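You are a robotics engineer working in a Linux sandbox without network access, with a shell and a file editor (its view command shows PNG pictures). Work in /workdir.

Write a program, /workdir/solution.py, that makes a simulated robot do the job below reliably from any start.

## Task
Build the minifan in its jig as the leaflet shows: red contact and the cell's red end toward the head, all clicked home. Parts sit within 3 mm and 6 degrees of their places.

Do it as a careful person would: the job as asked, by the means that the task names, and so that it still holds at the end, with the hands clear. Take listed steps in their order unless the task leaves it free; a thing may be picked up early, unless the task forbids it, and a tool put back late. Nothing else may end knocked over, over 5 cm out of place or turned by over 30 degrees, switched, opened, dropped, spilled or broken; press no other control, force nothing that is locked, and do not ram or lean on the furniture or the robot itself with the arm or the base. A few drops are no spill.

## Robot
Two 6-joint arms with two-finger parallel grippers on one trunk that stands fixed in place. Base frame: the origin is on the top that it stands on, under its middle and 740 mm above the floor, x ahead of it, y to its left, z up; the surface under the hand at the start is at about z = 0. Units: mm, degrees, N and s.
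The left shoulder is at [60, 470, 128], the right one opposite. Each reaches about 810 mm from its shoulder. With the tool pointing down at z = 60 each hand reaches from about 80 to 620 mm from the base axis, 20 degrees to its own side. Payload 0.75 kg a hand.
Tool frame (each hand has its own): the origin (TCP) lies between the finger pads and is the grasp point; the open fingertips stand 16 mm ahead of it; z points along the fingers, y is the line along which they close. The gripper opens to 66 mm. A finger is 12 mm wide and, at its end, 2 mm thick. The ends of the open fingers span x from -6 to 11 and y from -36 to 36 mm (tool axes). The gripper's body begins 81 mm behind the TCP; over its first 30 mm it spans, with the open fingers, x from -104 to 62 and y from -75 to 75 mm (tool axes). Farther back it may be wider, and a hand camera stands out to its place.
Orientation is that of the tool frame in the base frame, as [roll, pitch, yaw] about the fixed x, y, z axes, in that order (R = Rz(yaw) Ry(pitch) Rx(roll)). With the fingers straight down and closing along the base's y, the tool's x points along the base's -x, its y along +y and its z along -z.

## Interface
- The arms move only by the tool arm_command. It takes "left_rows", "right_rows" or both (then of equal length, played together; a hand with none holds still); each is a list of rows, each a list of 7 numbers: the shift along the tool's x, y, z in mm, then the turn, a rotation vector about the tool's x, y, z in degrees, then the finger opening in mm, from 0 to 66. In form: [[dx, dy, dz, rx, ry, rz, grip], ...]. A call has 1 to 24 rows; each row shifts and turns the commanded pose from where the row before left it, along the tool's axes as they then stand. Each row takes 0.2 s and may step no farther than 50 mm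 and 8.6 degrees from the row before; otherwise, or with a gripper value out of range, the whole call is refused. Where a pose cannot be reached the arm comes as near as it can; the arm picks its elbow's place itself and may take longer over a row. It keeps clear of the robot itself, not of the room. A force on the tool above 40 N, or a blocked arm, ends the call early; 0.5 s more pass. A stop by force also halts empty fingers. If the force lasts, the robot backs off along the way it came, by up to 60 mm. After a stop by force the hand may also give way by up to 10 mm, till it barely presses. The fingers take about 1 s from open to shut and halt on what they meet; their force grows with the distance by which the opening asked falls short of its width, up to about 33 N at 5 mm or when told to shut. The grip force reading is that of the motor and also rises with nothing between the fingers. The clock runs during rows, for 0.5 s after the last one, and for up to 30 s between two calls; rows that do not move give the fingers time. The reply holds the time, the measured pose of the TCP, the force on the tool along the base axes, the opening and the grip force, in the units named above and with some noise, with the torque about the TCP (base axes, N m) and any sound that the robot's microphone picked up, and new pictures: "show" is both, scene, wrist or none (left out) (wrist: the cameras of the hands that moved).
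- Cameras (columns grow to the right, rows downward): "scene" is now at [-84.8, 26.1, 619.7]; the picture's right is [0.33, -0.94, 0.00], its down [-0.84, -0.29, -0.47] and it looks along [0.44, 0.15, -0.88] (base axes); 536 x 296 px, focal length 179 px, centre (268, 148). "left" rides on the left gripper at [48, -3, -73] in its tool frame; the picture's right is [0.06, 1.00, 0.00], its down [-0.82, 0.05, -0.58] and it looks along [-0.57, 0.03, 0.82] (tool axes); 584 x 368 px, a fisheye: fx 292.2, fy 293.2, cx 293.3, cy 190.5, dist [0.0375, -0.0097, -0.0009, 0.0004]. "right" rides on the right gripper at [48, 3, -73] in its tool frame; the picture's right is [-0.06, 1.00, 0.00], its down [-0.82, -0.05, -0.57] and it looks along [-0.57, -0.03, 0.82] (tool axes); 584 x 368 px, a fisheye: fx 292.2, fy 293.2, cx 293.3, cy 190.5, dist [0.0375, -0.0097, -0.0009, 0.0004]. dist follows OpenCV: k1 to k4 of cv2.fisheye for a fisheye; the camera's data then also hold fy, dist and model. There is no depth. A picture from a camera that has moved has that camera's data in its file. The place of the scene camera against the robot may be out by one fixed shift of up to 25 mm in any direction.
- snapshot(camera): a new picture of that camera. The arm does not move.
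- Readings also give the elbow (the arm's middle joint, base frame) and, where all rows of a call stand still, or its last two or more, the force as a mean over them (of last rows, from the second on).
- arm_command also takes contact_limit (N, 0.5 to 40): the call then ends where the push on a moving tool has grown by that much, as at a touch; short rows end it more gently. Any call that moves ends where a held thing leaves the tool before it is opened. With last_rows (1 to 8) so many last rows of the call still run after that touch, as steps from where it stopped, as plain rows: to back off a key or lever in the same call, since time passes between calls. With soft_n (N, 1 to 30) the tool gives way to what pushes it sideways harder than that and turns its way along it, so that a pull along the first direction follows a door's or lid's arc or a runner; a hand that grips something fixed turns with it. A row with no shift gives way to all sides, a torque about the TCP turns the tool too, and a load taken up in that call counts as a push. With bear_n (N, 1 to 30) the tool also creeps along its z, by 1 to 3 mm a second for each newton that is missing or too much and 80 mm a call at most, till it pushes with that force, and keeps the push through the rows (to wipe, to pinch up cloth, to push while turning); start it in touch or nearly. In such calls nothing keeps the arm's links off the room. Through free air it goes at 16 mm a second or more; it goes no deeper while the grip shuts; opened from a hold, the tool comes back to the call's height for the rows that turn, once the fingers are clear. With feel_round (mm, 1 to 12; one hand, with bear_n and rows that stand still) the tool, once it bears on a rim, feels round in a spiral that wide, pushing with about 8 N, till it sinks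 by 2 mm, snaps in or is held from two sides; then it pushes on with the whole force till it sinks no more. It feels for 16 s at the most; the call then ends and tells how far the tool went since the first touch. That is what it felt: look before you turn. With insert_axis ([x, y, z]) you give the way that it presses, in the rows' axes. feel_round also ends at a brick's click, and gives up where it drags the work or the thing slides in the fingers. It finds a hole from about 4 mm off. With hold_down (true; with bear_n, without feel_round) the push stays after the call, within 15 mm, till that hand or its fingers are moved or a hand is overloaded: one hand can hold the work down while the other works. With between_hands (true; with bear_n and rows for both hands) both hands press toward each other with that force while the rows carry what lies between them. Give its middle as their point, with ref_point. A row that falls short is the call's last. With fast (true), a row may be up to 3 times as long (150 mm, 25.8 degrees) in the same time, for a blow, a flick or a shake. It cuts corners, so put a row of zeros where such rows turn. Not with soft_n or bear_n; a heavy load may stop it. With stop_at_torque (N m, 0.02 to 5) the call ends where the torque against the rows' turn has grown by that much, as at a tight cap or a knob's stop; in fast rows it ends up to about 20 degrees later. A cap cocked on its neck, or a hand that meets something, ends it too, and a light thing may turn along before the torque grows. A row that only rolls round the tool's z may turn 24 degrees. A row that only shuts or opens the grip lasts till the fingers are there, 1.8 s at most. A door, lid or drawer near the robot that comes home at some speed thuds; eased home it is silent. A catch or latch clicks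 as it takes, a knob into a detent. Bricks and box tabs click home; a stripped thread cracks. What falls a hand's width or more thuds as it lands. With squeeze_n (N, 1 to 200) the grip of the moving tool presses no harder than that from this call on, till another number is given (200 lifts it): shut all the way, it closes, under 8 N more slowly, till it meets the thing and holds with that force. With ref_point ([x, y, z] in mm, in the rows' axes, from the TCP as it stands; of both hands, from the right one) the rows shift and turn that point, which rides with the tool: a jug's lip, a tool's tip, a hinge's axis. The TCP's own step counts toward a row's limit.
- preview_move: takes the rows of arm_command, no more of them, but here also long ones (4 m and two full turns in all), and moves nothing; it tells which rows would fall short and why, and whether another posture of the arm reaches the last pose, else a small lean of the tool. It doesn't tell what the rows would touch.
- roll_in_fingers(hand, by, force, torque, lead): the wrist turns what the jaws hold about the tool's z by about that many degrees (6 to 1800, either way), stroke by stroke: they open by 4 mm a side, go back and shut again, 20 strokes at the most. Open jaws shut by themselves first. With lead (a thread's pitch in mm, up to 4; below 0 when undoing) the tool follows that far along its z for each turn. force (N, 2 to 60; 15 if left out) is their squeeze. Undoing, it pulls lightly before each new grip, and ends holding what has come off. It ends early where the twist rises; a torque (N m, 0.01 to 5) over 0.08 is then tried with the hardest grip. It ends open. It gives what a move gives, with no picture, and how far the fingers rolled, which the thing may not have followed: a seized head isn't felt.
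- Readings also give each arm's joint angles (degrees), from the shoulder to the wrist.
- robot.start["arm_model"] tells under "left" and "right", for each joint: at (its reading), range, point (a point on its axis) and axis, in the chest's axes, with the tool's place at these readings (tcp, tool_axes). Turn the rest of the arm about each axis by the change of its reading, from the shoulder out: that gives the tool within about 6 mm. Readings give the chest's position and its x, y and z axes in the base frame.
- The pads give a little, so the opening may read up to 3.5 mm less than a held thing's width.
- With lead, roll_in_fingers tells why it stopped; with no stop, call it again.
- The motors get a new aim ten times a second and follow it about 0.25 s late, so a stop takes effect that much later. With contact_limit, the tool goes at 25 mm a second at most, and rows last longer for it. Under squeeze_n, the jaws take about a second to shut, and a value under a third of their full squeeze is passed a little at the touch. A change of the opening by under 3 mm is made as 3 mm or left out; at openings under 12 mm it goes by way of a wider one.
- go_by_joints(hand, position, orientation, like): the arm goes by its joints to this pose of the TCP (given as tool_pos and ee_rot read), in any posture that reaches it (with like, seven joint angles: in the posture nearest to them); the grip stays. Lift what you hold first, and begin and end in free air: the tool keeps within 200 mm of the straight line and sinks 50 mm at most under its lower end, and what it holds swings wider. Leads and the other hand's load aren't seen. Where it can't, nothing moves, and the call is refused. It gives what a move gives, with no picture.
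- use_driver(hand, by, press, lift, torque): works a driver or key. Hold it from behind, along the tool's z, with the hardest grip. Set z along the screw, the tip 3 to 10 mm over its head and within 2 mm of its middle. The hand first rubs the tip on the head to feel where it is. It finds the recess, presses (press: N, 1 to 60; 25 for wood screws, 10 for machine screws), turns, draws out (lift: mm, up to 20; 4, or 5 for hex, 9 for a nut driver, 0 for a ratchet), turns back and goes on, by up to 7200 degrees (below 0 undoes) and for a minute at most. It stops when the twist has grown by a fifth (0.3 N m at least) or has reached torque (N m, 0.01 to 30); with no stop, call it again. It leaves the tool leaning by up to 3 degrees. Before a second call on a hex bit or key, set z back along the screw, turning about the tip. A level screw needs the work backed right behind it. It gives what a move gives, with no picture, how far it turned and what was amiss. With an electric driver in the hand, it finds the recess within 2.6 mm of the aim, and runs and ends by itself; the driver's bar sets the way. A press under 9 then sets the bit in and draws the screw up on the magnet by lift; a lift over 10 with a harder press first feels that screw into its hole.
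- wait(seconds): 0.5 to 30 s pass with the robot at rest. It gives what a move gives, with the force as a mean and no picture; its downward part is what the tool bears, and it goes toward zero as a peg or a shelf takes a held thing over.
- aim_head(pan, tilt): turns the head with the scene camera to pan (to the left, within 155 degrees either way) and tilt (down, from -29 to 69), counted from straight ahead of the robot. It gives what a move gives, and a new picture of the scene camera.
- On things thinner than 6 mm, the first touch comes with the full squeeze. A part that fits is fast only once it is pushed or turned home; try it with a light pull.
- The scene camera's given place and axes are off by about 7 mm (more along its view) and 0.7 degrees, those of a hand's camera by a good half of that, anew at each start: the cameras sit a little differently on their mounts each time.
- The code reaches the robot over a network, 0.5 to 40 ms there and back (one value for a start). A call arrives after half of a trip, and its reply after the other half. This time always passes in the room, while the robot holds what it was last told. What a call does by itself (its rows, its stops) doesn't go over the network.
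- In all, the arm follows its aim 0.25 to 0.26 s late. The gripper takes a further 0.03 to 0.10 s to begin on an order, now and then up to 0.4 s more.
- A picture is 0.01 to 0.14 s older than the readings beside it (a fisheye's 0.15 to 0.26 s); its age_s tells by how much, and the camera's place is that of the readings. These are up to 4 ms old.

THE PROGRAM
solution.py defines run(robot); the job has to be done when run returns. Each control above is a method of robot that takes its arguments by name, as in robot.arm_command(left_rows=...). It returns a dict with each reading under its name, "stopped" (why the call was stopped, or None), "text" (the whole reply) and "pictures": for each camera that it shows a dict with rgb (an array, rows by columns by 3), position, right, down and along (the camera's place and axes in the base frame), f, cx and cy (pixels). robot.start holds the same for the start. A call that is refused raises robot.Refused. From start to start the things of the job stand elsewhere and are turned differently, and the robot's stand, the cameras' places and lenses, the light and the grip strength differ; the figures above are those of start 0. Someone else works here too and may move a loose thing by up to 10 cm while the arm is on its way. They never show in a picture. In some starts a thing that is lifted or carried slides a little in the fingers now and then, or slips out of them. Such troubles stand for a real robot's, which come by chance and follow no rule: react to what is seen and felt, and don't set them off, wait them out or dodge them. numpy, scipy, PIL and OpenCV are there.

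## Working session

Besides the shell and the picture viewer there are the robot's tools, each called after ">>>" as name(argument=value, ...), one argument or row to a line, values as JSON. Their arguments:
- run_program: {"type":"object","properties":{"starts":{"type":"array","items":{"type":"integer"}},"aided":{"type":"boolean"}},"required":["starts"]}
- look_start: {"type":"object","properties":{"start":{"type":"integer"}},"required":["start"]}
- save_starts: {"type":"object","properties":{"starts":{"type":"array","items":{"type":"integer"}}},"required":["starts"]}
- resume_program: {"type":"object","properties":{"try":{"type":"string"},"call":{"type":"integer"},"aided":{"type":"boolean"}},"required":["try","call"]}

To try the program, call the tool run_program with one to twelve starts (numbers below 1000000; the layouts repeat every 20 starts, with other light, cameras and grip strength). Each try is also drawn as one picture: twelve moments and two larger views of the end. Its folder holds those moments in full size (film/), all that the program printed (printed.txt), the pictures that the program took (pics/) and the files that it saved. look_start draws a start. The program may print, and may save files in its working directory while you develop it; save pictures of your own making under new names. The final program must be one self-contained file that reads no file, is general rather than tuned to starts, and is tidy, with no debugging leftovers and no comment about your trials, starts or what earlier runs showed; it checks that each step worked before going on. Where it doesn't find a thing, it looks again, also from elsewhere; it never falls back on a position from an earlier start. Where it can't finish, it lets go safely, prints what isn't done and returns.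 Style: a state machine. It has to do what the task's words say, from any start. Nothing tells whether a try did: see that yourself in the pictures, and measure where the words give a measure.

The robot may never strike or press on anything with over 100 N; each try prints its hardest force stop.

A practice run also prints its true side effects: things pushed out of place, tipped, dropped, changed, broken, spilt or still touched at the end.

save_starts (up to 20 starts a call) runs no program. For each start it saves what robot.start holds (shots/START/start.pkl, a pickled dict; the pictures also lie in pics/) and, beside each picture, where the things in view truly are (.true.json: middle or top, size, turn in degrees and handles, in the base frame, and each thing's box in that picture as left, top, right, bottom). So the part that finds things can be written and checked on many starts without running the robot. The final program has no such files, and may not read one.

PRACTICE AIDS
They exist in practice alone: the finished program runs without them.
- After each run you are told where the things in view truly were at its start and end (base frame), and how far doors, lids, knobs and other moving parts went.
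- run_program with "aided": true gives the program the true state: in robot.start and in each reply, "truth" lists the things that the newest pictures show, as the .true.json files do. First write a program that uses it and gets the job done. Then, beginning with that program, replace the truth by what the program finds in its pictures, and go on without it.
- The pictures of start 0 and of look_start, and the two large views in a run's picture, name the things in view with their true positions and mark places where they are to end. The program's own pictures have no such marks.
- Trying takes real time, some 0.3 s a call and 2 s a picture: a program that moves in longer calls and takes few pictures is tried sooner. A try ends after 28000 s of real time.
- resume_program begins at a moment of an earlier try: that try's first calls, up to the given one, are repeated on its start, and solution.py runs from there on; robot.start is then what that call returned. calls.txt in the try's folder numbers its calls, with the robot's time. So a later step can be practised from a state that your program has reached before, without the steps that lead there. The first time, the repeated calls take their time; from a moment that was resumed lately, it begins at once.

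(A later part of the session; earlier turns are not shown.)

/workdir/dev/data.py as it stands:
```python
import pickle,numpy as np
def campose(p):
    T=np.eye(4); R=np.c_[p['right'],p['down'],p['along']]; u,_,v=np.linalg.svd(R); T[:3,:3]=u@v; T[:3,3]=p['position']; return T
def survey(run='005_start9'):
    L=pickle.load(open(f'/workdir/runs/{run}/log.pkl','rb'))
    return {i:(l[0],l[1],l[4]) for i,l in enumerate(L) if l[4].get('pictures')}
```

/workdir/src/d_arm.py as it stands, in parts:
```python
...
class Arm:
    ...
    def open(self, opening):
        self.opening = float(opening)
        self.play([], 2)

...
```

```bash
cd /workdir && cat src/c_align.py src/d_arm.py
```

```text
# ---------------------------------------------------------------- fitting models to pictures

def tones(rgb):
    """Two hue channels, which shadows hardly change, and a damped brightness."""
    mix = np.array([[1.4, -1.4, 0], [0.5, 0.5, -1], [0.15, 0.15, 0.15]], np.float32)
    return cv2.transform(np.log(rgb + 16), mix)


def blur(image, sigma):
    return cv2.GaussianBlur(image, (0, 0), sigma)


def grown(mask, margin):
    return cv2.dilate(mask.astype(np.uint8), np.ones((2 * margin + 1,) * 2, np.uint8)) > 0


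def sample(image, pixels):
    pixels = pixels.astype(np.float32)
    return cv2.remap(image, pixels[..., 0], pixels[..., 1], cv2.INTER_LINEAR,
                     borderMode=cv2.BORDER_REPLICATE)


def painted(paints, names):
    return np.isin(paints, [list(PAINTS).index(name) for name in names])


def colour_cast(drawing, rgb):
    wood = painted(drawing.paint, ["wood"])
    if wood.sum() < 200:
        return np.ones(3, np.float32)
    return (np.median(rgb[wood][::7], axis=0) / PAINTS["wood"][0]).astype(np.float32)


def coloured(seen, colour):
    least, most, _ = COLOURS[colour]
    return cv2.inRange(seen, least, most) > 0


def colour_in(drawing, rgb):
    """The drawing in colours, under the light and colour cast that the board shows."""
    table = np.array(list(PAINTS.values()), np.float32)
    top, side = table[drawing.paint, 0], table[drawing.paint, 1]
    image = side + (top - side) * drawing.light[..., None]
    return np.minimum(image * colour_cast(drawing, rgb), 255)


def find_edges(model, drawing, lens, spacing):
    """Pixels on the drawn edges, their normals, and the pixel of the surface that makes each."""
    gx, gy = cv2.Sobel(model, cv2.CV_32F, 1, 0) / 8, cv2.Sobel(model, cv2.CV_32F, 0, 1) / 8
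    total = np.ones((1, 3), np.float32)
    xx, yy, xy = (cv2.transform(a * b, total) for a, b in ((gx, gx), (gy, gy), (gx, gy)))
    strength = np.sqrt(xx + yy)
    rows, cols = np.nonzero((strength > 0.02) & lens.usable)
    angle = 0.5 * np.arctan2(2 * xy[rows, cols], xx[rows, cols] - yy[rows, cols])
    pixels, normals = np.c_[cols, rows], np.c_[np.cos(angle), np.sin(angle)]
    keep = np.where(np.abs(normals[:, 0]) > 0.707, rows, cols) % spacing == 0
    keep &= (pixels > 3).all(1) & (pixels < (lens.width - 4, lens.height - 4)).all(1)
    pixels, normals = pixels[keep], normals[keep]
    if len(pixels):
        ridge = sample(strength, pixels[:, None] + normals[:, None] * [[-1], [0], [1]])
        keep = (ridge[:, 1] > ridge[:, 0]) & (ridge[:, 1] >= ridge[:, 2])
        pixels, normals = pixels[keep], normals[keep]
    beside = np.rint(pixels[:, None] + normals[:, None] * [[-1.4], [0], [1.4]]).astype(int)
    nearest = drawing.near[beside[..., 1], beside[..., 0]].argmax(1)
    return pixels, normals, beside[np.arange(len(pixels)), nearest]


def match_edges(model, seen, pixels, normals, step, reach):
    """How well the picture across each edge matches the drawing, for a range of shifts."""
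    half = 8
    along = np.arange(-half - reach, half + reach + 1) * step
    lines = pixels[:, None] + normals[:, None] * along[:, None]
    drawn = sample(model, lines[:, reach:-reach])
    drawn = drawn - drawn.mean(1, keepdims=True)
    found = np.lib.stride_tricks.sliding_window_view(sample(seen, lines), 2 * half + 1, axis=1)
    found = found - found.mean(-1, keepdims=True)
    drawn_power = (drawn ** 2).sum((1, 2))[:, None]
    found_power = np.einsum("nsck,nsck->ns", found, found)
    product = np.einsum("nkc,nsck->ns", drawn, found)
    likeness = product / np.sqrt(drawn_power * (found_power + 0.12 * drawn_power + 0.01))
    return along[half:-half], likeness


class Fit:
    """The parameters with which a model of the scene best explains one picture.

    place(x) gives the bodies for parameters x, whose prior is 0 +- spread. Only the edges of
    the first bodies (their number is "trusted") count; the others just hide what is behind them.
    """

    STAGES = {"wide": (2, 2.0, 1.4, 12), "near": (2, 1.0, 0.6, 8), "fine": (1, 1.1, 0.5, 7)}

    def __init__(self, rgb, lenses, place, trusted, spread, up, stages):
        self.rgb, self.lenses, self.place, self.trusted, self.up = rgb, lenses, place, trusted, up
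        self.spread = np.asarray(spread, float)
        self.x = np.zeros(len(self.spread))
        self.cover = np.diag(self.spread ** 2)
        self.body, self.likeness = np.zeros(0, int), np.zeros(0)
        for stage in stages:
            self.refine(*self.STAGES[stage])

    def refine(self, shrink, sigma, step, reach):
        lens = self.lenses[shrink]
        rgb = cv2.resize(self.rgb, (lens.width, lens.height), interpolation=cv2.INTER_AREA)
        rgb = rgb.astype(np.float32)
        bodies = self.place(self.x)
        drawing = self.drawing = Drawing(lens, bodies, self.up)
        model = tones(blur(colour_in(drawing, rgb), sigma))
        seen = tones(blur(rgb, np.sqrt(max(sigma ** 2 - (0.9 / shrink) ** 2, 0.3))))
        pixels, normals, source = find_edges(model, drawing, lens, 2)
        keep = ~grown(painted(drawing.paint, ["knuckle"]), 3)[pixels[:, 1], pixels[:, 0]]
        keep &= np.isin(drawing.body[source[:, 1], source[:, 0]], range(self.trusted))
        pixels, normals, source = pixels[keep], normals[keep], source[keep]
        if len(pixels) < 10:
            return
        body = drawing.body[source[:, 1], source[:, 0]]
        points = lens.ray(pixels) / drawing.near[source[:, 1], source[:, 0], None]
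        backs = [inv(T) for _, T in bodies]

        def shifts(x):
            moves = np.array([T @ back for (_, T), back in zip(self.place(x), backs)])[body]
            moved = np.einsum("nij,nj->ni", moves[:, :3, :3], points) + moves[:, :3, 3]
            return ((lens.project(moved) - pixels) * normals).sum(1)

        slopes = np.stack([shifts(self.x + d) for d in 0.01 * np.eye(len(self.x))], 1) / 0.01
        offsets, likeness = match_edges(model, seen, pixels, normals, step, reach)
        odds = np.exp(14 * (likeness - 0.6))
        change = np.zeros(len(self.x))
        prior = np.diag(self.spread ** -2.0)
        for width in np.geomspace(0.6 * reach * step, 1.6 * step, 9):
            expected = slopes @ change
            belief = odds * np.exp(-0.5 * ((offsets - expected[:, None]) / width) ** 2)
            mass = belief.sum(1) + 1e-9
            target = belief @ offsets / mass
            doubt = belief @ offsets ** 2 / mass - target ** 2
            weight = mass / (mass + 8 * width / step) / (1.0 + 2 * doubt)
            weight /= 1 + ((target - expected) / width) ** 2
            system = slopes.T @ (slopes * weight[:, None]) + prior
            change = np.linalg.solve(system, slopes.T @ (weight * target) - prior @ self.x)
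        self.x = self.x + change
        self.cover = np.linalg.inv(prior + (system - prior) / 4)
        close = np.abs(offsets - (slopes @ change)[:, None]) <= 2.1 * step
        self.body, self.likeness = body, np.where(close, likeness, -1).max(1)
        self.debug = (pixels, normals, target - slopes @ change, weight, model, seen)

    def support(self, bodies):
        """How many edge points of some bodies the picture bears out, and their share."""
        good = self.likeness[np.isin(self.body, bodies)] > 0.6
        return int(good.sum()), float(good.mean()) if len(good) else 0.0


# ---------------------------------------------------------------- the arms

class Chain:
    """The kinematics of one arm in the base frame, as its motors read them."""

    JOINTS = [0, 1, 3, 4, 5, 6]

    def __init__(self, model, chest):
        self.rest = np.array(model["at"])[self.JOINTS]
        self.limits = np.array(model["range"])[self.JOINTS]
        self.points = np.array(model["point"])[self.JOINTS] + chest
        axes = np.array(model["axis"])[self.JOINTS]
        self.axes = axes / np.linalg.norm(axes, axis=1, keepdims=True)
        self.tool = pose(np.array(model["tcp"]) + chest)
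        self.tool[:3, :3] = Rotation.from_matrix(np.array(model["tool_axes"]).T).as_matrix()

    def forward(self, q):
        """The tool's pose, and its shift and turn (base axes) for a degree of each joint."""
        turns = Rotation.from_rotvec(self.axes * (q - self.rest)[:, None], degrees=True).as_matrix()
        T, axes, points = np.eye(4), np.zeros((6, 3)), np.zeros((6, 3))
        for k, turn in enumerate(turns):
            axes[k], points[k] = T[:3, :3] @ self.axes[k], apply(T, self.points[k])
            T[:3, :3] = T[:3, :3] @ turn
            T[:3, 3] = points[k] - T[:3, :3] @ self.points[k]
        T = T @ self.tool
        return T, np.c_[np.radians(np.cross(axes, T[:3, 3] - points)), axes].T

    def solve(self, goal, q):
        """The joints near q that come closest to a pose, and by how much they miss it."""
        for _ in range(40):
            T, jacobian = self.forward(q)
            miss = difference(goal, T)
            if norm(miss) < 1e-3:
                break
            step = np.linalg.solve(jacobian.T @ jacobian + 1e-3 * np.eye(6), jacobian.T @ miss)
            q = q + step / max(1, np.abs(step).max() / 20)
            q[:5] = np.clip(q[:5], *self.limits[:5].T)
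        return q, norm(miss)


class Calibration:
    """Where a hand truly is in the jig's frame, learnt from its pictures by a Kalman filter.

    The state holds the error of the jig's pose, the joints' zero errors, the error of the
    hand's mount and a small local error that is forgotten as the hand moves on.
    """

    SPREAD = np.r_[30, 30, 4, 0.5, 0.5, 4, 1, 1.5, 1.5, 3, 3, 3,
                   1.5, 1.5, 1.5, 0.5, 0.5, 0.5, 0.3, 0.3, 0.3, 0.15, 0.15, 0.15]

    def __init__(self, chain, jig):
        self.chain, self.jig = chain, jig
        self.state, self.cover = np.zeros(24), np.diag(self.SPREAD ** 2)

    def frames(self, state):
        return twist(state[:6]) @ inv(self.jig), twist(state[12:18]) @ twist(state[18:])

    def hand(self, q, state=None):
        state = self.state if state is None else state
        base, mount = self.frames(state)
        return base @ self.chain.forward(q + state[6:12])[0] @ mount

    def joints(self, hand, q):
        base, mount = self.frames(self.state)
        q, miss = self.chain.solve(inv(base) @ hand @ inv(mount), q + self.state[6:12])
        return q - self.state[6:12], miss

    def forget(self, distance):
        kept = np.ones(24)
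        kept[18:] = np.exp(-distance / 40)
        self.state = self.state * kept
        self.cover = self.cover * np.outer(kept, kept) + np.diag((1 - kept ** 2) * self.SPREAD ** 2)

    def doubt(self, q):
        """A root of the covariance of the hand's pose, and the state's gain for it."""
        back = inv(self.hand(q))
        slopes = np.stack([untwist(back @ self.hand(q, self.state + d))
                           for d in 0.01 * np.eye(24)], 1) / 0.01
        root = np.linalg.cholesky(slopes @ self.cover @ slopes.T)
        return root, self.cover @ slopes.T @ np.linalg.inv(root).T

    def learn(self, gain, found, cover):
        self.state = self.state + gain @ found
        self.cover = self.cover - gain @ (np.eye(6) - cover) @ gain.T


class Arm:
    """One arm, moved in the jig's frame with its joints' sag and friction made up for."""

    STIFFNESS = np.radians([600, 320, 380, 70, 75, 30])       # N m a degree
    FRICTION = np.array([0.1, 0.8, 0.3, 0.1, 0.2, 0.1])       # degrees of lag, at first guess
    SCATTER = np.array([0.05, 0.2, 0.2, 0.15, 0.2, 0.2])      # how that lag varies between moves
    DEAD = np.array([0.02, 0.08, 0.06, 0.06, 0.06, 0.15])     # moves that are not worth making

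    def __init__(self, robot, side):
        start = robot.start
        self.robot, self.side = robot, side
        self.sign = 1 if side == "left" else -1
        self.chain = Chain(start["arm_model"][side], np.array(start["chest position"]))
        self.calibration = Calibration(self.chain, pose((0, 0, BOARD_TOP)))
        self.q = np.array(start[side + "_joint angles"])[Chain.JOINTS]
        self.read(start)
        self.command, self.opening = self.tool, 66.0
        self.way = np.zeros(6)
        self.lag = np.c_[np.zeros(6), self.FRICTION]
        self.lag_cover = np.array([np.diag([f + 0.2, 0.4 * f]) ** 2 for f in self.FRICTION])
        picture = start["pictures"][side]
        self.lenses = {shrink: Lens(picture, shrink) for shrink in (1, 2)}
        self.camera = inv(self.tool) @ camera_pose(picture)
        self.clicks = 0

    @property
    def hand(self):
        return self.calibration.hand(self.q)

    def read(self, reply):
        self.tool = pose(reply[self.side + "_tool_pos"], reply[self.side + "_ee_rot"])
        self.q = self.chain.solve(self.tool, self.q)[0]
        self.force = np.array(reply[self.side + "_force"])
        self.gap = reply[self.side + "_finger_gap"]

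    def send(self, rows, **options):
        before = self.tool
        reply = self.robot.arm_command(**{self.side + "_rows": rows}, **options)
        self.read(reply)
        self.calibration.forget(norm(untwist(inv(before) @ self.tool) * (1, 1, 1, 2, 2, 2)))
        self.clicks += "click" in reply["text"]
        if reply["stopped"] or "out of reach" in reply["text"]:
            self.command = self.tool
            raise Stopped(reply["stopped"] or "out of reach")
        return reply

    def play(self, poses, still=0, **options):
        """Commands the tool through poses in the base frame, then lets it rest for some rows."""
        steps = []
        for goal in poses:
            count = int(max(np.linalg.norm(untwist(inv(self.command) @ goal).reshape(2, 3), axis=1)
                            / (45, 8))) + 1
            for left in range(count, 0, -1):
                steps.append(untwist(inv(self.command) @ goal) / left)
                self.command = self.command @ twist(steps[-1])
        rows = [[*map(float, step), self.opening] for step in steps + [np.zeros(6)] * still]
        for first in range(0, len(rows), 24):
            reply = self.send(rows[first:first + 24], **options)
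        return reply

    def picture(self):
        return self.play([], 1, show="wrist")["pictures"][self.side]["rgb"]

    def open(self, opening):
        self.opening = float(opening)
        self.play([], 2)

    def aim(self, q, push=0.0):
        """The command that brings the joints to q and has them push down with a force."""
        load = self.chain.forward(q)[1][2] * -push / np.radians(1000) / self.STIFFNESS
        need = q + load - self.q
        self.way = np.where(np.abs(need) > self.DEAD, np.sign(need), self.way)
        return self.chain.forward(q + load + self.lag[:, 0] + self.way * self.lag[:, 1])[0]

    def learn_lag(self, q, moved):
        for k, cover in enumerate(self.lag_cover):
            cover[0, 0] += (0.5 * self.SCATTER[k]) ** 2 + (self.FRICTION[k] * min(moved, 300) / 600) ** 2
            slope = np.array([1, self.way[k]])
            gain = cover @ slope / (slope @ cover @ slope + self.SCATTER[k] ** 2)
            self.lag[k] += gain * np.clip(q[k] - self.q[k], -2, 2)
            cover -= np.outer(gain, slope @ cover)
        self.lag[:, 1] = np.clip(self.lag[:, 1], 0.3 * self.FRICTION, 2 * self.FRICTION)

    def outward(self, place):
        """The level direction from the shoulder to a place in the jig's frame."""
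        way = place[:2, 3] - apply(inv(self.calibration.jig), self.chain.points[1])[:2]
        return way / norm(way)

    def posture(self, hand):
        """The joints for a pose of the hand, with its roll in range, or None."""
        seed = np.array([40, 20, 80, 0, 70, 0.0])
        turn = yaw_of(hand @ inv(self.calibration.hand(seed)))
        seed[5] = turn * np.sign(self.chain.axes[5, 2])
        q, miss = self.calibration.joints(hand, seed)
        q[5] = wrap(q[5])
        return q if miss < 0.1 else None

    def move(self, goal, speed=150):
        """Takes the hand straight to a pose through free air, at a speed in mm a second."""
        start, first = self.hand, self.q
        last = self.posture(goal)
        if last is None:
            raise Stopped("out of reach")
        distance = norm(goal[:3, 3] - start[:3, 3])
        count = int(max(distance / speed / 0.2, np.abs(last - first)[3:].max() / 7)) + 1
        poses = []
        for share in np.linspace(0, 1, count + 1)[1:]:
            q = first + share * (last - first)
            between = self.calibration.hand(q)
            between[:3, 3] = start[:3, 3] + share * (goal[:3, 3] - start[:3, 3])
            poses.append(self.aim(self.calibration.joints(between, q)[0]))
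        self.play(poses)
        self.learn_lag(last, distance)

    def nudge(self, goal, pivot, weights, push=0.0):
        """One small correction toward a pose; the stiffest joints are asked the least."""
        hand = self.hand @ pose(pivot)
        jacobian = np.stack([difference(self.calibration.hand(self.q + d) @ pose(pivot), hand)
                             for d in 0.01 * np.eye(6)], 1) / 0.01 * weights[:, None]
        miss = difference(goal @ pose(pivot), hand) * weights
        effort = np.diag([2, 3, 2, 0.7, 0.7, 0.3]) ** 2
        q = self.q + np.linalg.solve(jacobian.T @ jacobian + effort, jacobian.T @ miss)
        self.play([self.aim(q, push)])
        return q

    def settle(self, goal, pivot, across, height, tries=10):
        """Corrects the hand until a point that it carries is within limits of where it belongs."""
        limits = np.array([across, across, height, 1.0, 1.0, 1.0])
        for _ in range(tries):
            miss = difference(goal @ pose(pivot), self.hand @ pose(pivot)) / limits
            if max(norm(miss[:2]), *np.abs(miss[2:])) < 1:
                return True
            self.learn_lag(self.nudge(goal, pivot, 3 / limits), 0)
        return False
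```

```bash
cd /workdir && cat src/e_see.py src/f_plan.py dev/lib.py
```

```text
# ---------------------------------------------------------------- looking

COARSE = ("wide", "wide", "wide", "near", "near", "fine")
CLOSE = ("wide", "near", "fine", "fine")
LYING_DOUBT = (4, 4, 0.1, 0.1, 0.1, 8)


def finger_bodies(T, gap):
    return [(FINGERS[side], T @ pose((0, side * gap / 2, 0))) for side in (1, -1)]


def patches(mask, least):
    count, labels, stats, _ = cv2.connectedComponentsWithStats(grown(mask, 1).astype(np.uint8))
    found = [mask & (labels == k) for k in range(1, count) if stats[k, cv2.CC_STAT_AREA] >= least]
    return [patch for patch in found if patch.sum() >= least]


def on_level(rays, camera, height):
    """Where rays (3 x ...) of a camera meet a level plane, and the area that each pixel covers."""
    rays = np.moveaxis(rays, 0, -1) @ camera[:3, :3].T
    reach = (camera[2, 3] - height) / np.maximum(-rays[..., 2], 0.05)
    return camera[:3, 3] + rays * reach[..., None], reach ** 3 / (camera[2, 3] - height)


class View:
    """One picture from a hand's camera, and what can be told from it."""

    def __init__(self, arm, places):
        self.arm, self.places = arm, places
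        self.rgb = arm.picture()
        self.lens = arm.lenses[1]

    @property
    def camera(self):
        return self.arm.hand @ self.arm.camera

    def bodies(self, hand, parts):
        back = inv(hand @ self.arm.camera)
        return ([(BOARD, back), (SHELL, back)]
                + [(part.solids, back @ self.places[part]) for part in parts]
                + finger_bodies(inv(self.arm.camera), self.arm.gap))

    def fit(self, place, trusted, spread, stages):
        return Fit(self.rgb, self.arm.lenses, place, trusted, spread, self.camera[2, :3], stages)

    def find_fingers(self):
        """Measures where the camera sits on the hand."""
        back = inv(self.arm.camera)
        wall = ([box("wood", (-900, 900), (-900, 900), (300, 301))], np.eye(4))
        grey = np.minimum(self.rgb.max(-1, keepdims=True), 130).repeat(3, -1)
        fit = Fit(grey, self.arm.lenses, lambda x: finger_bodies(back @ twist(x), self.arm.gap) + [wall],
                  2, (4, 4, 4, 0.5, 0.5, 0.5), np.array([0, 0, -1.0]), COARSE + ("fine",))
        if min(fit.support(0)[1], fit.support(1)[1]) < 0.4:
            return False
        self.arm.camera = inv(back @ twist(fit.x))
        return True

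    def find_jig(self):
        """Takes the largest teal patch for the shell, and checks that against the model."""
        self.arm.calibration = Calibration(self.arm.chain, pose((0, 0, BOARD_TOP)))
        spots, areas = on_level(self.lens.rays, self.camera, 5)
        teal = coloured(tones(blur(self.rgb.astype(np.float32), 1)), "teal")
        teal &= self.lens.usable & (np.abs(spots[..., :2]).max(-1) < 700)
        patch = max(patches(teal, 500), key=np.sum, default=None)
        if patch is None:
            return False
        points = spots[patch][:, :2]
        middle = np.average(points, axis=0, weights=areas[patch])
        axis = np.linalg.eigh(np.cov(points.T, aweights=areas[patch]))[1][:, 1]
        middle = middle + axis * np.mean(np.percentile((points - middle) @ axis, (0.3, 99.7)))
        trials = []
        for way in (axis, -axis):
            yaw = np.degrees(np.arctan2(way[1], way[0]))
            jig = pose((*(middle + 62.6 * way), BOARD_TOP), (0, 0, yaw))
            self.arm.calibration = Calibration(self.arm.chain, jig)
            trials.append((self.measure(stages=COARSE).jig, self.arm.calibration))
        share, self.arm.calibration = max(trials, key=lambda trial: trial[0])
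        return share > 0.55

    def measure(self, part=None, place=None, doubt=(), fitted=(), held=False, stages=CLOSE):
        """Finds the hand against the jig and, if given, a part near where it is believed to be.

        A held part's place is counted in the hand's frame, any other's in the jig's.
        """
        arm = self.arm
        hand, (root, gain) = arm.hand, arm.calibration.doubt(arm.q)
        others = sorted((p for p in self.places if p is not part), key=lambda p: p not in fitted)

        def part_place(x):
            return place @ pose(part.grip) @ twist(x[6:]) @ inv(pose(part.grip))

        def scene(x):
            now = hand @ twist(root @ x[:6])
            if part is None:
                return self.bodies(now, others)
            back = inv(arm.camera) if held else inv(now @ arm.camera)
            return [(part.solids, back @ part_place(x))] + self.bodies(now, others)

        first = part is not None
        trusted = first + 2 + sum(p in fitted for p in others)
        fit = self.fit(scene, trusted, np.r_[np.ones(6), doubt], stages)
        points, jig = fit.support(range(first, trusted))
        if points > 30 and jig > 0.4:
            arm.calibration.learn(gain, fit.x[:6], fit.cover[:6, :6])
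        if part is None:
            return Sight(jig, None, 0, 0)
        return Sight(jig, part_place(fit.x), *fit.support(0))

    def search(self, parts):
        """Looks over the board for parts whose places are not known, and notes those it finds."""
        rgb, known = blur(self.rgb.astype(np.float32), 0.7), None
        for colour, (_, _, paints) in COLOURS.items():
            wanted = [part for part in parts if part.colour == colour]
            if not wanted:
                continue
            if known is None:
                bodies = self.bodies(self.arm.hand, self.places)
                known = Drawing(self.lens, bodies, self.camera[2, :3])
                seen = tones(rgb / colour_cast(known, rgb))
                clear = self.lens.usable & ~grown(known.body >= len(bodies) - 2, 5)
            free = clear & grown(known.body >= 0, 8) & ~grown(painted(known.paint, paints), 2)
            found = [self.identify(wanted, patch, free, clear)
                     for patch in patches(coloured(seen, colour) & free, 12)]
            for _, part, place in sorted(filter(None, found), key=lambda match: match[0]):
                self.places[part], known = place, None

    def identify(self, parts, patch, free, clear):
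        """The score, part and place that explain a patch of colour best, or None."""
        guesses = [(overlap, part, place) for part in parts
                   for overlap, place in self.guesses(part, patch, free, clear)]
        matches = []
        for overlap, part, place in sorted(guesses, key=lambda guess: -guess[0])[:5]:
            sight = self.check(part, place)
            if sight.points >= 8 and sight.share > 0.5:
                matches.append((overlap * sight.share ** 2, part, sight.place))
        return max(matches, key=lambda match: match[0], default=None)

    def guesses(self, part, patch, free, clear):
        """The places at which a part would cover a patch of its colour best."""
        camera = self.camera

        def middle(mask):
            return on_level(self.lens.rays[:, mask].mean(1), camera, 10)[0] * (1, 1, 0)

        def drawn(place):
            drawing = Drawing(self.lens, [(part.solids, inv(camera) @ place)], camera[2, :3])
            mask = painted(drawing.paint, COLOURS[part.colour][2]) & free
            return mask & ((drawing.light > 0.5) | ~painted(drawing.paint, ["steel"]))

        def in_full_view(place):
            pixels = self.lens.project(apply(inv(camera) @ place, outline(part)))
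            return sample(np.pad(clear, 1).astype(np.float32), pixels[None] + 1).mean() > 0.8

        aim, scored = middle(patch), []
        if not on_board(aim, -10) or norm(aim[:2] - camera[:2, 3]) > camera[2, 3]:
            return []
        if not 0.3 < drawn(pose(aim)).sum() / patch.sum() < 4:
            return []
        for yaw in np.arange(0, part.period or 1, min(part.period / 6, 15) or 1):
            place = pose(aim, (0, 0, yaw))
            mask = drawn(place)
            if mask.any():
                place[:3, 3] += aim - middle(mask)
                mask = drawn(place)
            scored.append(((mask & patch).sum() / (mask | patch).sum(), place))
        return [(overlap, place) for k, (overlap, place) in enumerate(scored)
                if overlap >= max(0.33, scored[k - 1][0], scored[(k + 1) % len(scored)][0])
                and in_full_view(place)]

    def check(self, part, place):
        back = inv(self.camera)
        rest = self.bodies(self.arm.hand, self.places)
        fit = self.fit(lambda x: [(part.solids, back @ place @ twist(x))] + rest,
                       1, LYING_DOUBT, ("near", "fine", "fine"))
        return Sight(1.0, place @ twist(fit.x), *fit.support(0))


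@dataclass
class Sight:
    """How much of the jig's outline a picture bore out, and the same for a part and its place."""

    jig: float
    place: np.ndarray
    points: int
    share: float


def outline(part):
    return np.concatenate([apply(solid.at, solid.outline) for solid in part.solids])


def on_board(point, margin):
    return (BOARD_X[0] + margin < point[0] < BOARD_X[1] - margin
            and BOARD_Y[0] + margin < point[1] < BOARD_Y[1] - margin)


# ---------------------------------------------------------------- choosing grasps

FINGERTIP = np.array([3.25, 0, 16])
LEANS = (10, 15, 20, 25, 30)


def leaning(point, azimuth, lean):
    """The hand with its fingertips at a point, leaning so that the camera looks down on them."""
    return pose(point, (180, -lean, azimuth)) @ pose(-FINGERTIP)


def raised(T, height):
    return pose((0, 0, height)) @ T


def strain(arm, hand):
    """How near a pose takes an arm to its limits; infinite if it is too near for fine work."""
    q = arm.posture(hand)
    if q is None or q[2] < 30 or abs(q[5]) > 168 or abs(q[3]) > 80 or not 25 < q[4] < 120:
        return np.inf
    return max(70 - q[2], 0) / 10 + max(abs(q[5]) - 145, 0) / 10 + abs(q[3]) / 40


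def finger_points(gap):
    """Points all over the ends of both fingers and the underside of the gripper's body."""
    points = [(x, y, -81) for x in (-104, -50, 0, 62) for y in (-75, 0, 75)]
    for back in (0, 3, 6, 10, 15, 22, 30, 40):
        for x in np.linspace(-1.5 - 0.39 * back, 8 + 0.2 * back, 3):
            for y in (gap / 2, gap / 2 + 2 + 0.41 * back):
                points += [(x, y, 16 - back), (x, -y, 16 - back)]
    return np.array(points)


def distance(points, bodies):
    """About how far the nearest of some points is from bodies, each given as (solids, pose)."""
    least = np.inf
    for solids, T in bodies:
        for solid in solids:
            local = apply(inv(T @ solid.at), points)
            gaps = (local @ solid.normals.T - solid.offsets).max(1)
            if solid.radius:
                gaps = np.maximum(gaps, np.hypot(local[:, 0], local[:, 1]) - solid.radius)
            for x, y, radius in solid.bores:
                gaps = np.maximum(gaps, radius - np.hypot(local[:, 0] - x, local[:, 1] - y))
            least = min(least, gaps.min())
    return least


@dataclass
class Plan:
    """Which hand takes a part, how it holds it, and where it takes it."""

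    cost: float
    arm: Arm
    grasp: np.ndarray
    goal: np.ndarray


def plans(arm, part, place, goals, obstacles):
    """All ways for an arm to take a part from a place to one of some goals."""
    found = []
    for azimuth in range(0, 360, 15 if part.any_side else 180):
        for lean in LEANS:
            grasp = leaning(part.grip, azimuth, lean)
            if grasp[:2, 0] @ (place[:2, :2].T @ arm.outward(place)) < -0.3:
                continue
            cost = abs(lean - 15) / 10 + strain(arm, place @ grasp)
            if cost == np.inf:
                continue
            room = distance(apply(place @ grasp, finger_points(part.width + 10)), obstacles)
            cost += 2 * max(3 - room, 0)
            found += [Plan(cost + strain(arm, goal @ grasp), arm, grasp, goal) for goal in goals]
    return [plan for plan in found if plan.cost < np.inf]


def seats(part):
    """The poses in which a part is home: more than one if it looks the same when turned."""
    return [pose(part.seat, (0, 0, yaw)) for yaw in np.arange(0, 360, max(part.period, 72) if part.period else 360)]
import sys,time; sys.path.insert(0,'/workdir/dev')
import glob
for f in sorted(glob.glob('/workdir/src/[a-f]_*.py')): exec(compile(open(f).read(),f,'exec'))
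from data import *; from sheet import sheet
np.set_printoptions(linewidth=200,suppress=True,precision=2)
def lenses(p): return {k:Lens(p,k) for k in (1,2)}
def overlay(fit,zoom=2,crop=None,gamma=1):
    rgb=(255*(fit.rgb/255.)**gamma).astype(np.uint8)
    im=cv2.resize(rgb[:,:,::-1],None,fx=zoom,fy=zoom,interpolation=cv2.INTER_CUBIC)
    px,n,res,w,model,seen=fit.debug; k=fit.rgb.shape[1]/model.shape[1]
    for p,l in zip(px,fit.likeness):
        q=np.rint((p+.5)*k*zoom-.5).astype(int); cv2.circle(im,tuple(map(int,q)),1 if zoom>2 else 0,(0,255,0) if l>0.6 else (0,0,255),-1)
    if crop: x0,y0,x1,y1=[int(c*zoom) for c in crop]; im=im[y0:y1,x0:x1]
    return im.copy()
def ortho(rgb,lens,T,xs,ys,z,res):
    X,Y=np.meshgrid(np.arange(xs[0],xs[1],1/res),np.arange(ys[1],ys[0],-1/res))
    px=lens.project(apply(T,np.dstack([X,Y,0*X+z]))).astype(np.float32)
    return cv2.remap(rgb[:,:,::-1],px[...,0],px[...,1],cv2.INTER_CUBIC)
def grid(im,xs,ys,res,step=10):
    im=im.copy()
    for x in np.arange(np.ceil(xs[0]/step)*step,xs[1],step):
        u=int(round((x-xs[0])*res)); cv2.line(im,(u,0),(u,8),(255,255,255),1); cv2.putText(im,'%d'%x,(u+2,18),0,0.36,(255,255,255),1)
        for y in np.arange(np.ceil(ys[0]/step)*step,ys[1],step): cv2.circle(im,(u,int(round((ys[1]-y)*res))),1,(0,255,255),-1)
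    for y in np.arange(np.ceil(ys[0]/step)*step,ys[1],step):
        cv2.putText(im,'%d'%y,(1,int((ys[1]-y)*res)+4),0,0.36,(255,255,255),1)
    return im

FITS=[]
_fi=Fit.__init__
def _init(self,*a,**k): _fi(self,*a,**k); FITS.append(self); del FITS[:-30]
Fit.__init__=_init
class Still:
    def __init__(s,start): s.start=start; s.reply=start
    def arm_command(s,**k): return s.reply
PART={p.name:p for p in KIT}
HOME=dict(zip(KIT,[(-87,120),(-97,200),(17.2,155.1),(6,290),(-112,285),(-172,120),(-177,200),(23,-120),(-117,-125),(-117,-205),(-2,-305),(-137,-295),(0,-212)]))
```

View /workdir/start0/pics/000_scene.png

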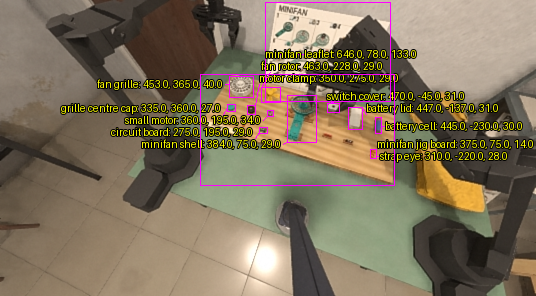

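```bash
cd /workdir && cat dev/t7.py dev/t9.py dev/data.py dev/sheet.py dev/plot.py; ls runs runs/010_start9 shots/0 shots/0/pics; cat runs/010_start9/printed.txt | head -30; cat runs/010_start9/calls.txt | head
```

```text
from lib import *
ims=[];lab=[]
for k in map(int,sys.argv[1:]):
    st=pickle.load(open(f'../shots/{k}/start.pkl','rb'))
    for side in ('left','right'):
        t=time.time(); arm=Arm(Still(st),side); places={}; v=View(arm,places); c0=arm.camera
        ok=v.find_fingers(); s0=FITS[-1].support([0,1]); j=v.find_jig(); f=FITS[-1]; t1=time.time()-t
        out=f'{k} {side} {j} '
        if j:
            pass
            v.search(KIT)
            out+=' '.join(p.name.split()[0][:5]+(f'!!{(T[:2,3]-HOME[p]).round(0)}{wrap(yaw_of(T),p.period or 1):.0f}' if norm(T[:2,3]-HOME[p])>5 or abs(wrap(yaw_of(T),p.period or 1))>8 else '') for p,T in places.items())
            v.measure(fitted=KIT); f=FITS[-1]
            if k==5 and side=='left': cv2.imwrite('../pics/b.png',grid(ortho(v.rgb,v.lens,inv(v.camera),(-240,-170),(200,380),0,5),(-240,-170),(200,380),5))
        print(out,'%.1f %.1f'%(t1,time.time()-t)); ims.append(overlay(f,1)); lab.append(f'{k} {side}')
sheet(ims,3,'../pics/a.png',1,lab)
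from lib import *
st=pickle.load(open('../shots/0/start.pkl','rb'))
arms=[Arm(Still(st),s) for s in ('left','right')]
for Y in (75,25):
    for a in arms: a.calibration=Calibration(a.chain,pose((447,Y,21)))
    for p in KIT:
        t=time.time(); place=pose((*HOME[p],0))
        ob=[(BOARD[1:],np.eye(4)),(SHELL,np.eye(4))]+[(o.solids,pose((*HOME[o],0))) for o in KIT if o is not p]
        out=f'{Y} {p.name:14s}'
        for a in arms:
            P=plans(a,p,place,seats(p),ob)
            if P:
                b=min(P,key=lambda x:x.cost); out+=f' {a.side} c={b.cost:.1f} az={np.degrees(np.arctan2(b.grasp[1,0],b.grasp[0,0])):.0f} lean={180-tilt_of(b.grasp):.0f} yaw={yaw_of(b.goal):.0f} {a.posture(place@b.grasp).round(0)} {a.posture(b.goal@b.grasp).round(0)}'
        print(out,'%.1f'%(time.time()-t))
import pickle,numpy as np
def campose(p):
    T=np.eye(4); R=np.c_[p['right'],p['down'],p['along']]; u,_,v=np.linalg.svd(R); T[:3,:3]=u@v; T[:3,3]=p['position']; return T
def survey(run='005_start9'):
    L=pickle.load(open(f'/workdir/runs/{run}/log.pkl','rb'))
    return {i:(l[0],l[1],l[4]) for i,l in enumerate(L) if l[4].get('pictures')}
import sys,cv2,numpy as np,glob
def sheet(ims,cols,out,scale=1.0,labels=None):
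    ims=[cv2.resize(i,None,fx=scale,fy=scale,interpolation=cv2.INTER_CUBIC if scale>1 else cv2.INTER_AREA) for i in ims]
    h=max(i.shape[0] for i in ims); w=max(i.shape[1] for i in ims)
    ims=[cv2.copyMakeBorder(i,0,h-i.shape[0],0,w-i.shape[1],0) for i in ims]
    if labels:
        for i,l in zip(ims,labels): cv2.putText(i,str(l),(3,14),0,0.45,(0,0,0),3); cv2.putText(i,str(l),(3,14),0,0.45,(255,255,255),1)
    while len(ims)%cols: ims.append(np.zeros_like(ims[0]))
    cv2.imwrite(out,np.vstack([np.hstack(ims[i:i+cols]) for i in range(0,len(ims),cols)]),[cv2.IMWRITE_JPEG_QUALITY,92])
if __name__=='__main__':
    cols=int(sys.argv[1]); sc=float(sys.argv[2]); fs=sys.argv[3:]
    sheet([cv2.imread(f) for f in fs],cols,'/workdir/pics/a.png',sc,[f.split('/')[-1][:-4] for f in fs])
import numpy as np, cv2
COL=[(200,0,0),(0,0,220),(0,150,0),(150,0,150),(0,140,200),(90,90,90)]
def panel(series,title='',w=400,h=220,dots=True):
    im=np.full((h,w,3),255,np.uint8)
    xs=np.concatenate([np.asarray(s[0],float) for s in series]); ys=np.concatenate([np.asarray(s[1],float) for s in series])
    x0,x1,y0,y1=xs.min(),xs.max()+1e-9,ys.min(),ys.max()+1e-9
    for k,(x,y) in enumerate(series):
        P=np.c_[40+(np.asarray(x)-x0)/(x1-x0)*(w-50),h-20-(np.asarray(y)-y0)/(y1-y0)*(h-40)].round().astype(np.int32)
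        cv2.polylines(im,[P],False,COL[k%6],1,cv2.LINE_AA)
        if dots:
            for p in P: cv2.circle(im,tuple(map(int,p)),2,COL[k%6],-1)
    for t,p in [(title,(60,12)),('%.1f'%y1,(0,24)),('%.1f'%y0,(0,h-20)),('%.1f'%x0,(30,h-4)),('%.1f'%x1,(w-50,h-4))]: cv2.putText(im,t,p,0,0.4,(0,0,0),1)
    return im
runs:
002_start2
003_start2
004_start8
005_start9
006_start9
007_start9
008_start9
009_start9
010_start9

runs/010_start9:
calls.txt
film
film.png
log.pkl
pics
printed.txt
solution.py

shots/0:
pics
start.pkl

shots/0/pics:
000_left.json
000_left.png
000_left.true.json
000_right.json
000_right.png
000_right.true.json
000_scene.json
000_scene.png
000_scene.true.json
t: 248.3
left_tool_pos: [449.6, 77.7, 90.8]
left_ee_rot: [-179.6, -20.4, 0.0]
left_force: [-2.7, 4.0, -1.5]
left_moment: [0.0, 0.07, -0.04]
left_finger_gap: 66.0
left_gripper_force: 0.0
left_joint angles: [50.9, 33.5, 0.0, 69.5, -17.7, 65.2, -123.3]
left_elbow: [195.9, 302.9, 345.0]
right_tool_pos: [283.3, -54.8, 267.3]
right_ee_rot: [-179.4, -0.4, -179.7]
right_force: [0.3, 0.8, -0.2]
right_moment: [0.02, 0.01, 0.02]
right_finger_gap: 66.0
right_gripper_force: 0.1
right_joint angles: [61.7, 27.6, 0.0, 42.8, 0.1, 110.4, 61.4]
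right_elbow: [151.1, -301.0, 366.2]
chest position: [0.1, -0.1, 128.0]
chest axes: [[1.0, 0.0, 0.0], [0.0, 1.0, 0.0], [0.0, 0.0, 1.0]]
head pan, tilt: [12.2, 47.7]
1 5.4 s arm_command
2 8.7 s arm_command
3 9.7 s arm_command
4 10.7 s arm_command
5 11.7 s arm_command
6 12.6 s arm_command
7 13.5 s arm_command
8 14.5 s arm_command
9 15.4 s arm_command
10 16.4 s arm_command
```

```bash
cd /workdir/dev && export OMP_NUM_THREADS=1 OPENBLAS_NUM_THREADS=1 && timeout 500 python3 t7.py 0 2 5 8 11 13; cat ../shots/0/pics/000_scene.true.json | head -60
```

```text
0 left False  0.2 0.2
0 right True circu switc strap butto red black 0.5 2.5
2 left True motor rotor centr motor 0.5 1.7
2 right True circu batte switc strap butto red black 0.5 2.8
5 left True circu motor rotor butto red motor 0.5 2.1
5 right True circu motor switc batte strap red black 0.5 2.4
8 left True batte!![100. 349.]-90 motor rotor centr motor 0.4 1.6
8 right True motor switc batte strap red black 0.4 2.1
11 left True circu batte!![ 99. 352.]-90 grill motor rotor centr red motor 0.4 2.2
11 right True circu switc batte strap red black 0.4 2.3
13 left True circu motor rotor centr butto red black motor 0.4 2.2
13 right True circu motor switc batte strap red black 0.4 2.3
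{"time_s": 0.0, "things": [{"name": "small motor", "centre": [360.0, 195.0, 34.0], "size": [24.0, 24.0, 25.0], "yaw": -90.0, "tilt": 0, "foot_top_z": [21.0, 46.0], "box": [267, 110, 273, 116]}, {"name": "circuit board", "centre": [275.0, 195.0, 29.0], "size": [28.0, 24.0, 15.0], "yaw": -90.0, "tilt": 0, "foot_top_z": [21.0, 36.0], "box": [259, 127, 267, 133]}, {"name": "red contact plate", "centre": [330.0, -50.0, 30.0], "size": [26.0, 4.0, 17.0], "yaw": -90.0, "tilt": 0, "foot_top_z": [21.0, 38.0]}, {"name": "black contact plate", "centre": [330.0, -130.0, 30.0], "size": [26.0, 4.0, 17.0], "yaw": -90.0, "tilt": 0, "foot_top_z": [21.0, 38.0]}, {"name": "battery cell", "centre": [445.0, -230.0, 30.0], "size": [18.0, 65.0, 18.0], "yaw": -90.0, "tilt": 0, "foot_top_z": [21.0, 39.0], "box": [375, 117, 381, 133]}, {"name": "strap eye", "centre": [310.0, -220.0, 28.0], "size": [16.0, 31.0, 13.0], "yaw": -90.0, "tilt": 0, "foot_top_z": [21.0, 34.0], "box": [370, 149, 376, 158]}, {"name": "motor clamp", "centre": [350.0, 275.0, 29.0], "size": [35.0, 35.0, 15.0], "yaw": -90.0, "tilt": 0, "foot_top_z": [21.0, 36.0], "box": [247, 105, 255, 114]}, {"name": "fan rotor", "centre": [463.0, 228.0, 29.0], "size": [83.0, 85.0, 15.0], "yaw": -90.0, "tilt": 0, "foot_top_z": [21.0, 36.0], "box": [261, 87, 280, 102]}, {"name": "fan grille", "centre": [453.0, 365.0, 40.0], "size": [104.0, 104.0, 37.0], "yaw": -90.0, "tilt": 0, "foot_top_z": [21.0, 58.0], "box": [229, 76, 253, 97]}, {"name": "grille centre cap", "centre": [335.0, 360.0, 27.0], "size": [32.0, 32.0, 12.0], "yaw": -90.0, "tilt": 0, "foot_top_z": [21.0, 33.0], "box": [227, 104, 235, 111]}, {"name": "push button", "centre": [270.0, 275.0, 27.0], "size": [13.0, 13.0, 12.0], "yaw": -90.0, "tilt": 0, "foot_top_z": [21.0, 33.0]}, {"name":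 "switch cover", "centre": [470.0, -45.0, 31.0], "size": [40.0, 30.0, 20.0], "yaw": -90.0, "tilt": 0, "foot_top_z": [21.0, 41.0], "box": [327, 103, 339, 112]}, {"name": "battery lid", "centre": [447.0, -137.0, 31.0], "size": [40.0, 94.0, 20.0], "yaw": -90.0, "tilt": 0, "foot_top_z": [21.0, 41.0], "box": [348, 107, 362, 129]}, {"name": "minifan shell", "centre": [384.0, 75.0, 29.0], "size": [104.0, 230.0, 16.0], "yaw": -90.0, "tilt": 0, "foot_top_z": [21.0, 37.0], "box": [287, 95, 316, 142]}, {"name": "minifan jig board", "centre": [375.0, 75.0, 14.0], "size": [740.0, 310.0, 28.0], "yaw": -90.0, "tilt": 0, "foot_top_z": [0.0, 28.0], "box": [200, 74, 394, 185]}, {"name": "minifan leaflet", "centre": [646.0, 78.0, 133.0], "size": [420.0, 193.0, 265.0], "yaw": -90.0, "tilt": 0, "foot_top_z": [0.0, 265.0], "box": [265, 2, 390, 101]}]}
```

```bash
cd /workdir && ls runs/005_start9/pics | head -80; python3 - <<'E'
import pickle
st=pickle.load(open('shots/0/start.pkl','rb'))
print(st.keys())
print(st['arm_model']['left'])
print({k:(v if k!='rgb' else v.shape) for k,v in st['pictures']['left'].items()})
E
```

```text
000_left.json
000_left.png
000_right.json
000_right.png
000_scene.json
000_scene.png
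003_right.json
003_right.png
004_right.json
004_right.png
006_right.json
006_right.png
007_right.json
007_right.png
008_right.json
008_right.png
009_right.json
009_right.png
012_right.json
012_right.png
013_right.json
013_right.png
015_right.json
015_right.png
016_right.json
016_right.png
017_right.json
017_right.png
020_right.json
020_right.png
021_right.json
021_right.png
022_right.json
022_right.png
023_right.json
023_right.png
025_right.json
025_right.png
026_right.json
026_right.png
027_right.json
027_right.png
028_right.json
028_right.png
030_right.json
030_right.png
031_right.json
031_right.png
034_left.json
034_left.png
035_left.json
035_left.png
036_left.json
036_left.png
037_left.json
037_left.png
039_left.json
039_left.png
040_left.json
040_left.png
041_left.json
041_left.png
044_left.json
044_left.png
045_left.json
045_left.png
046_left.json
046_left.png
047_left.json
047_left.png
050_left.json
050_left.png
051_left.json
051_left.png
053_left.json
053_left.png
054_left.json
054_left.png
055_left.json
055_left.png
dict_keys(['stopped', 'text', 't', 'left_tool_pos', 'left_ee_rot', 'left_force', 'left_moment', 'left_finger_gap', 'left_gripper_force', 'left_joint angles', 'left_elbow', 'right_tool_pos', 'right_ee_rot', 'right_force', 'right_moment', 'right_finger_gap', 'right_gripper_force', 'right_joint angles', 'right_elbow', 'chest position', 'chest axes', 'head pan, tilt', 'pictures', 'arm_model'])
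{'at': [10.15, 6.37, 0.0, 81.6, -0.12, 92.87, 10.03], 'range': [[-175.0, 175.0], [-104.0, 70.0], [0.0, 0.0], [2.0, 178.0], [-175.0, 175.0], [-105.0, 126.0], [-175.0, 175.0]], 'point': [[60.0, 470.0, -48.0], [60.0, 470.0, 0.0], [60.0, 470.0, 0.0], [151.0, 453.7, 291.6], [347.8, 418.5, 298.7], [446.1, 400.8, 302.2], [444.7, 401.3, 197.5]], 'axis': [[0.0, 0.0, -1.0], [0.1763, 0.9843, 0.0], [0.0, 0.0, 0.0], [0.1763, 0.9843, 0.0], [-0.9837, 0.1762, -0.0355], [0.1762, 0.9843, 0.0021], [0.014, -0.0047, 0.9999]], 'slides': [False, False, False, False, False, False, False], 'tcp': [443.4, 401.8, 102.5], 'tool_axes': [[-0.9999, 0.0013, 0.0132], [0.0014, 1.0, 0.0047], [-0.0132, 0.0047, -0.9999]]}
{'position': array([396.9, 399.1, 303.3]), 'right': array([-0.0591,  0.9983,  0.0056]), 'down': array([0.8244, 0.0458, 0.5642]), 'along': array([ 0.5629,  0.038 , -0.8256]), 'f': 292.2, 'cx': 293.3, 'cy': 190.5, 'fy': 293.2, 'dist': array([ 0.0375, -0.0097, -0.0009,  0.0004]), 'model': 'fisheye', 'age_s': 0.219, 'rgb': (368, 584, 3)}
```

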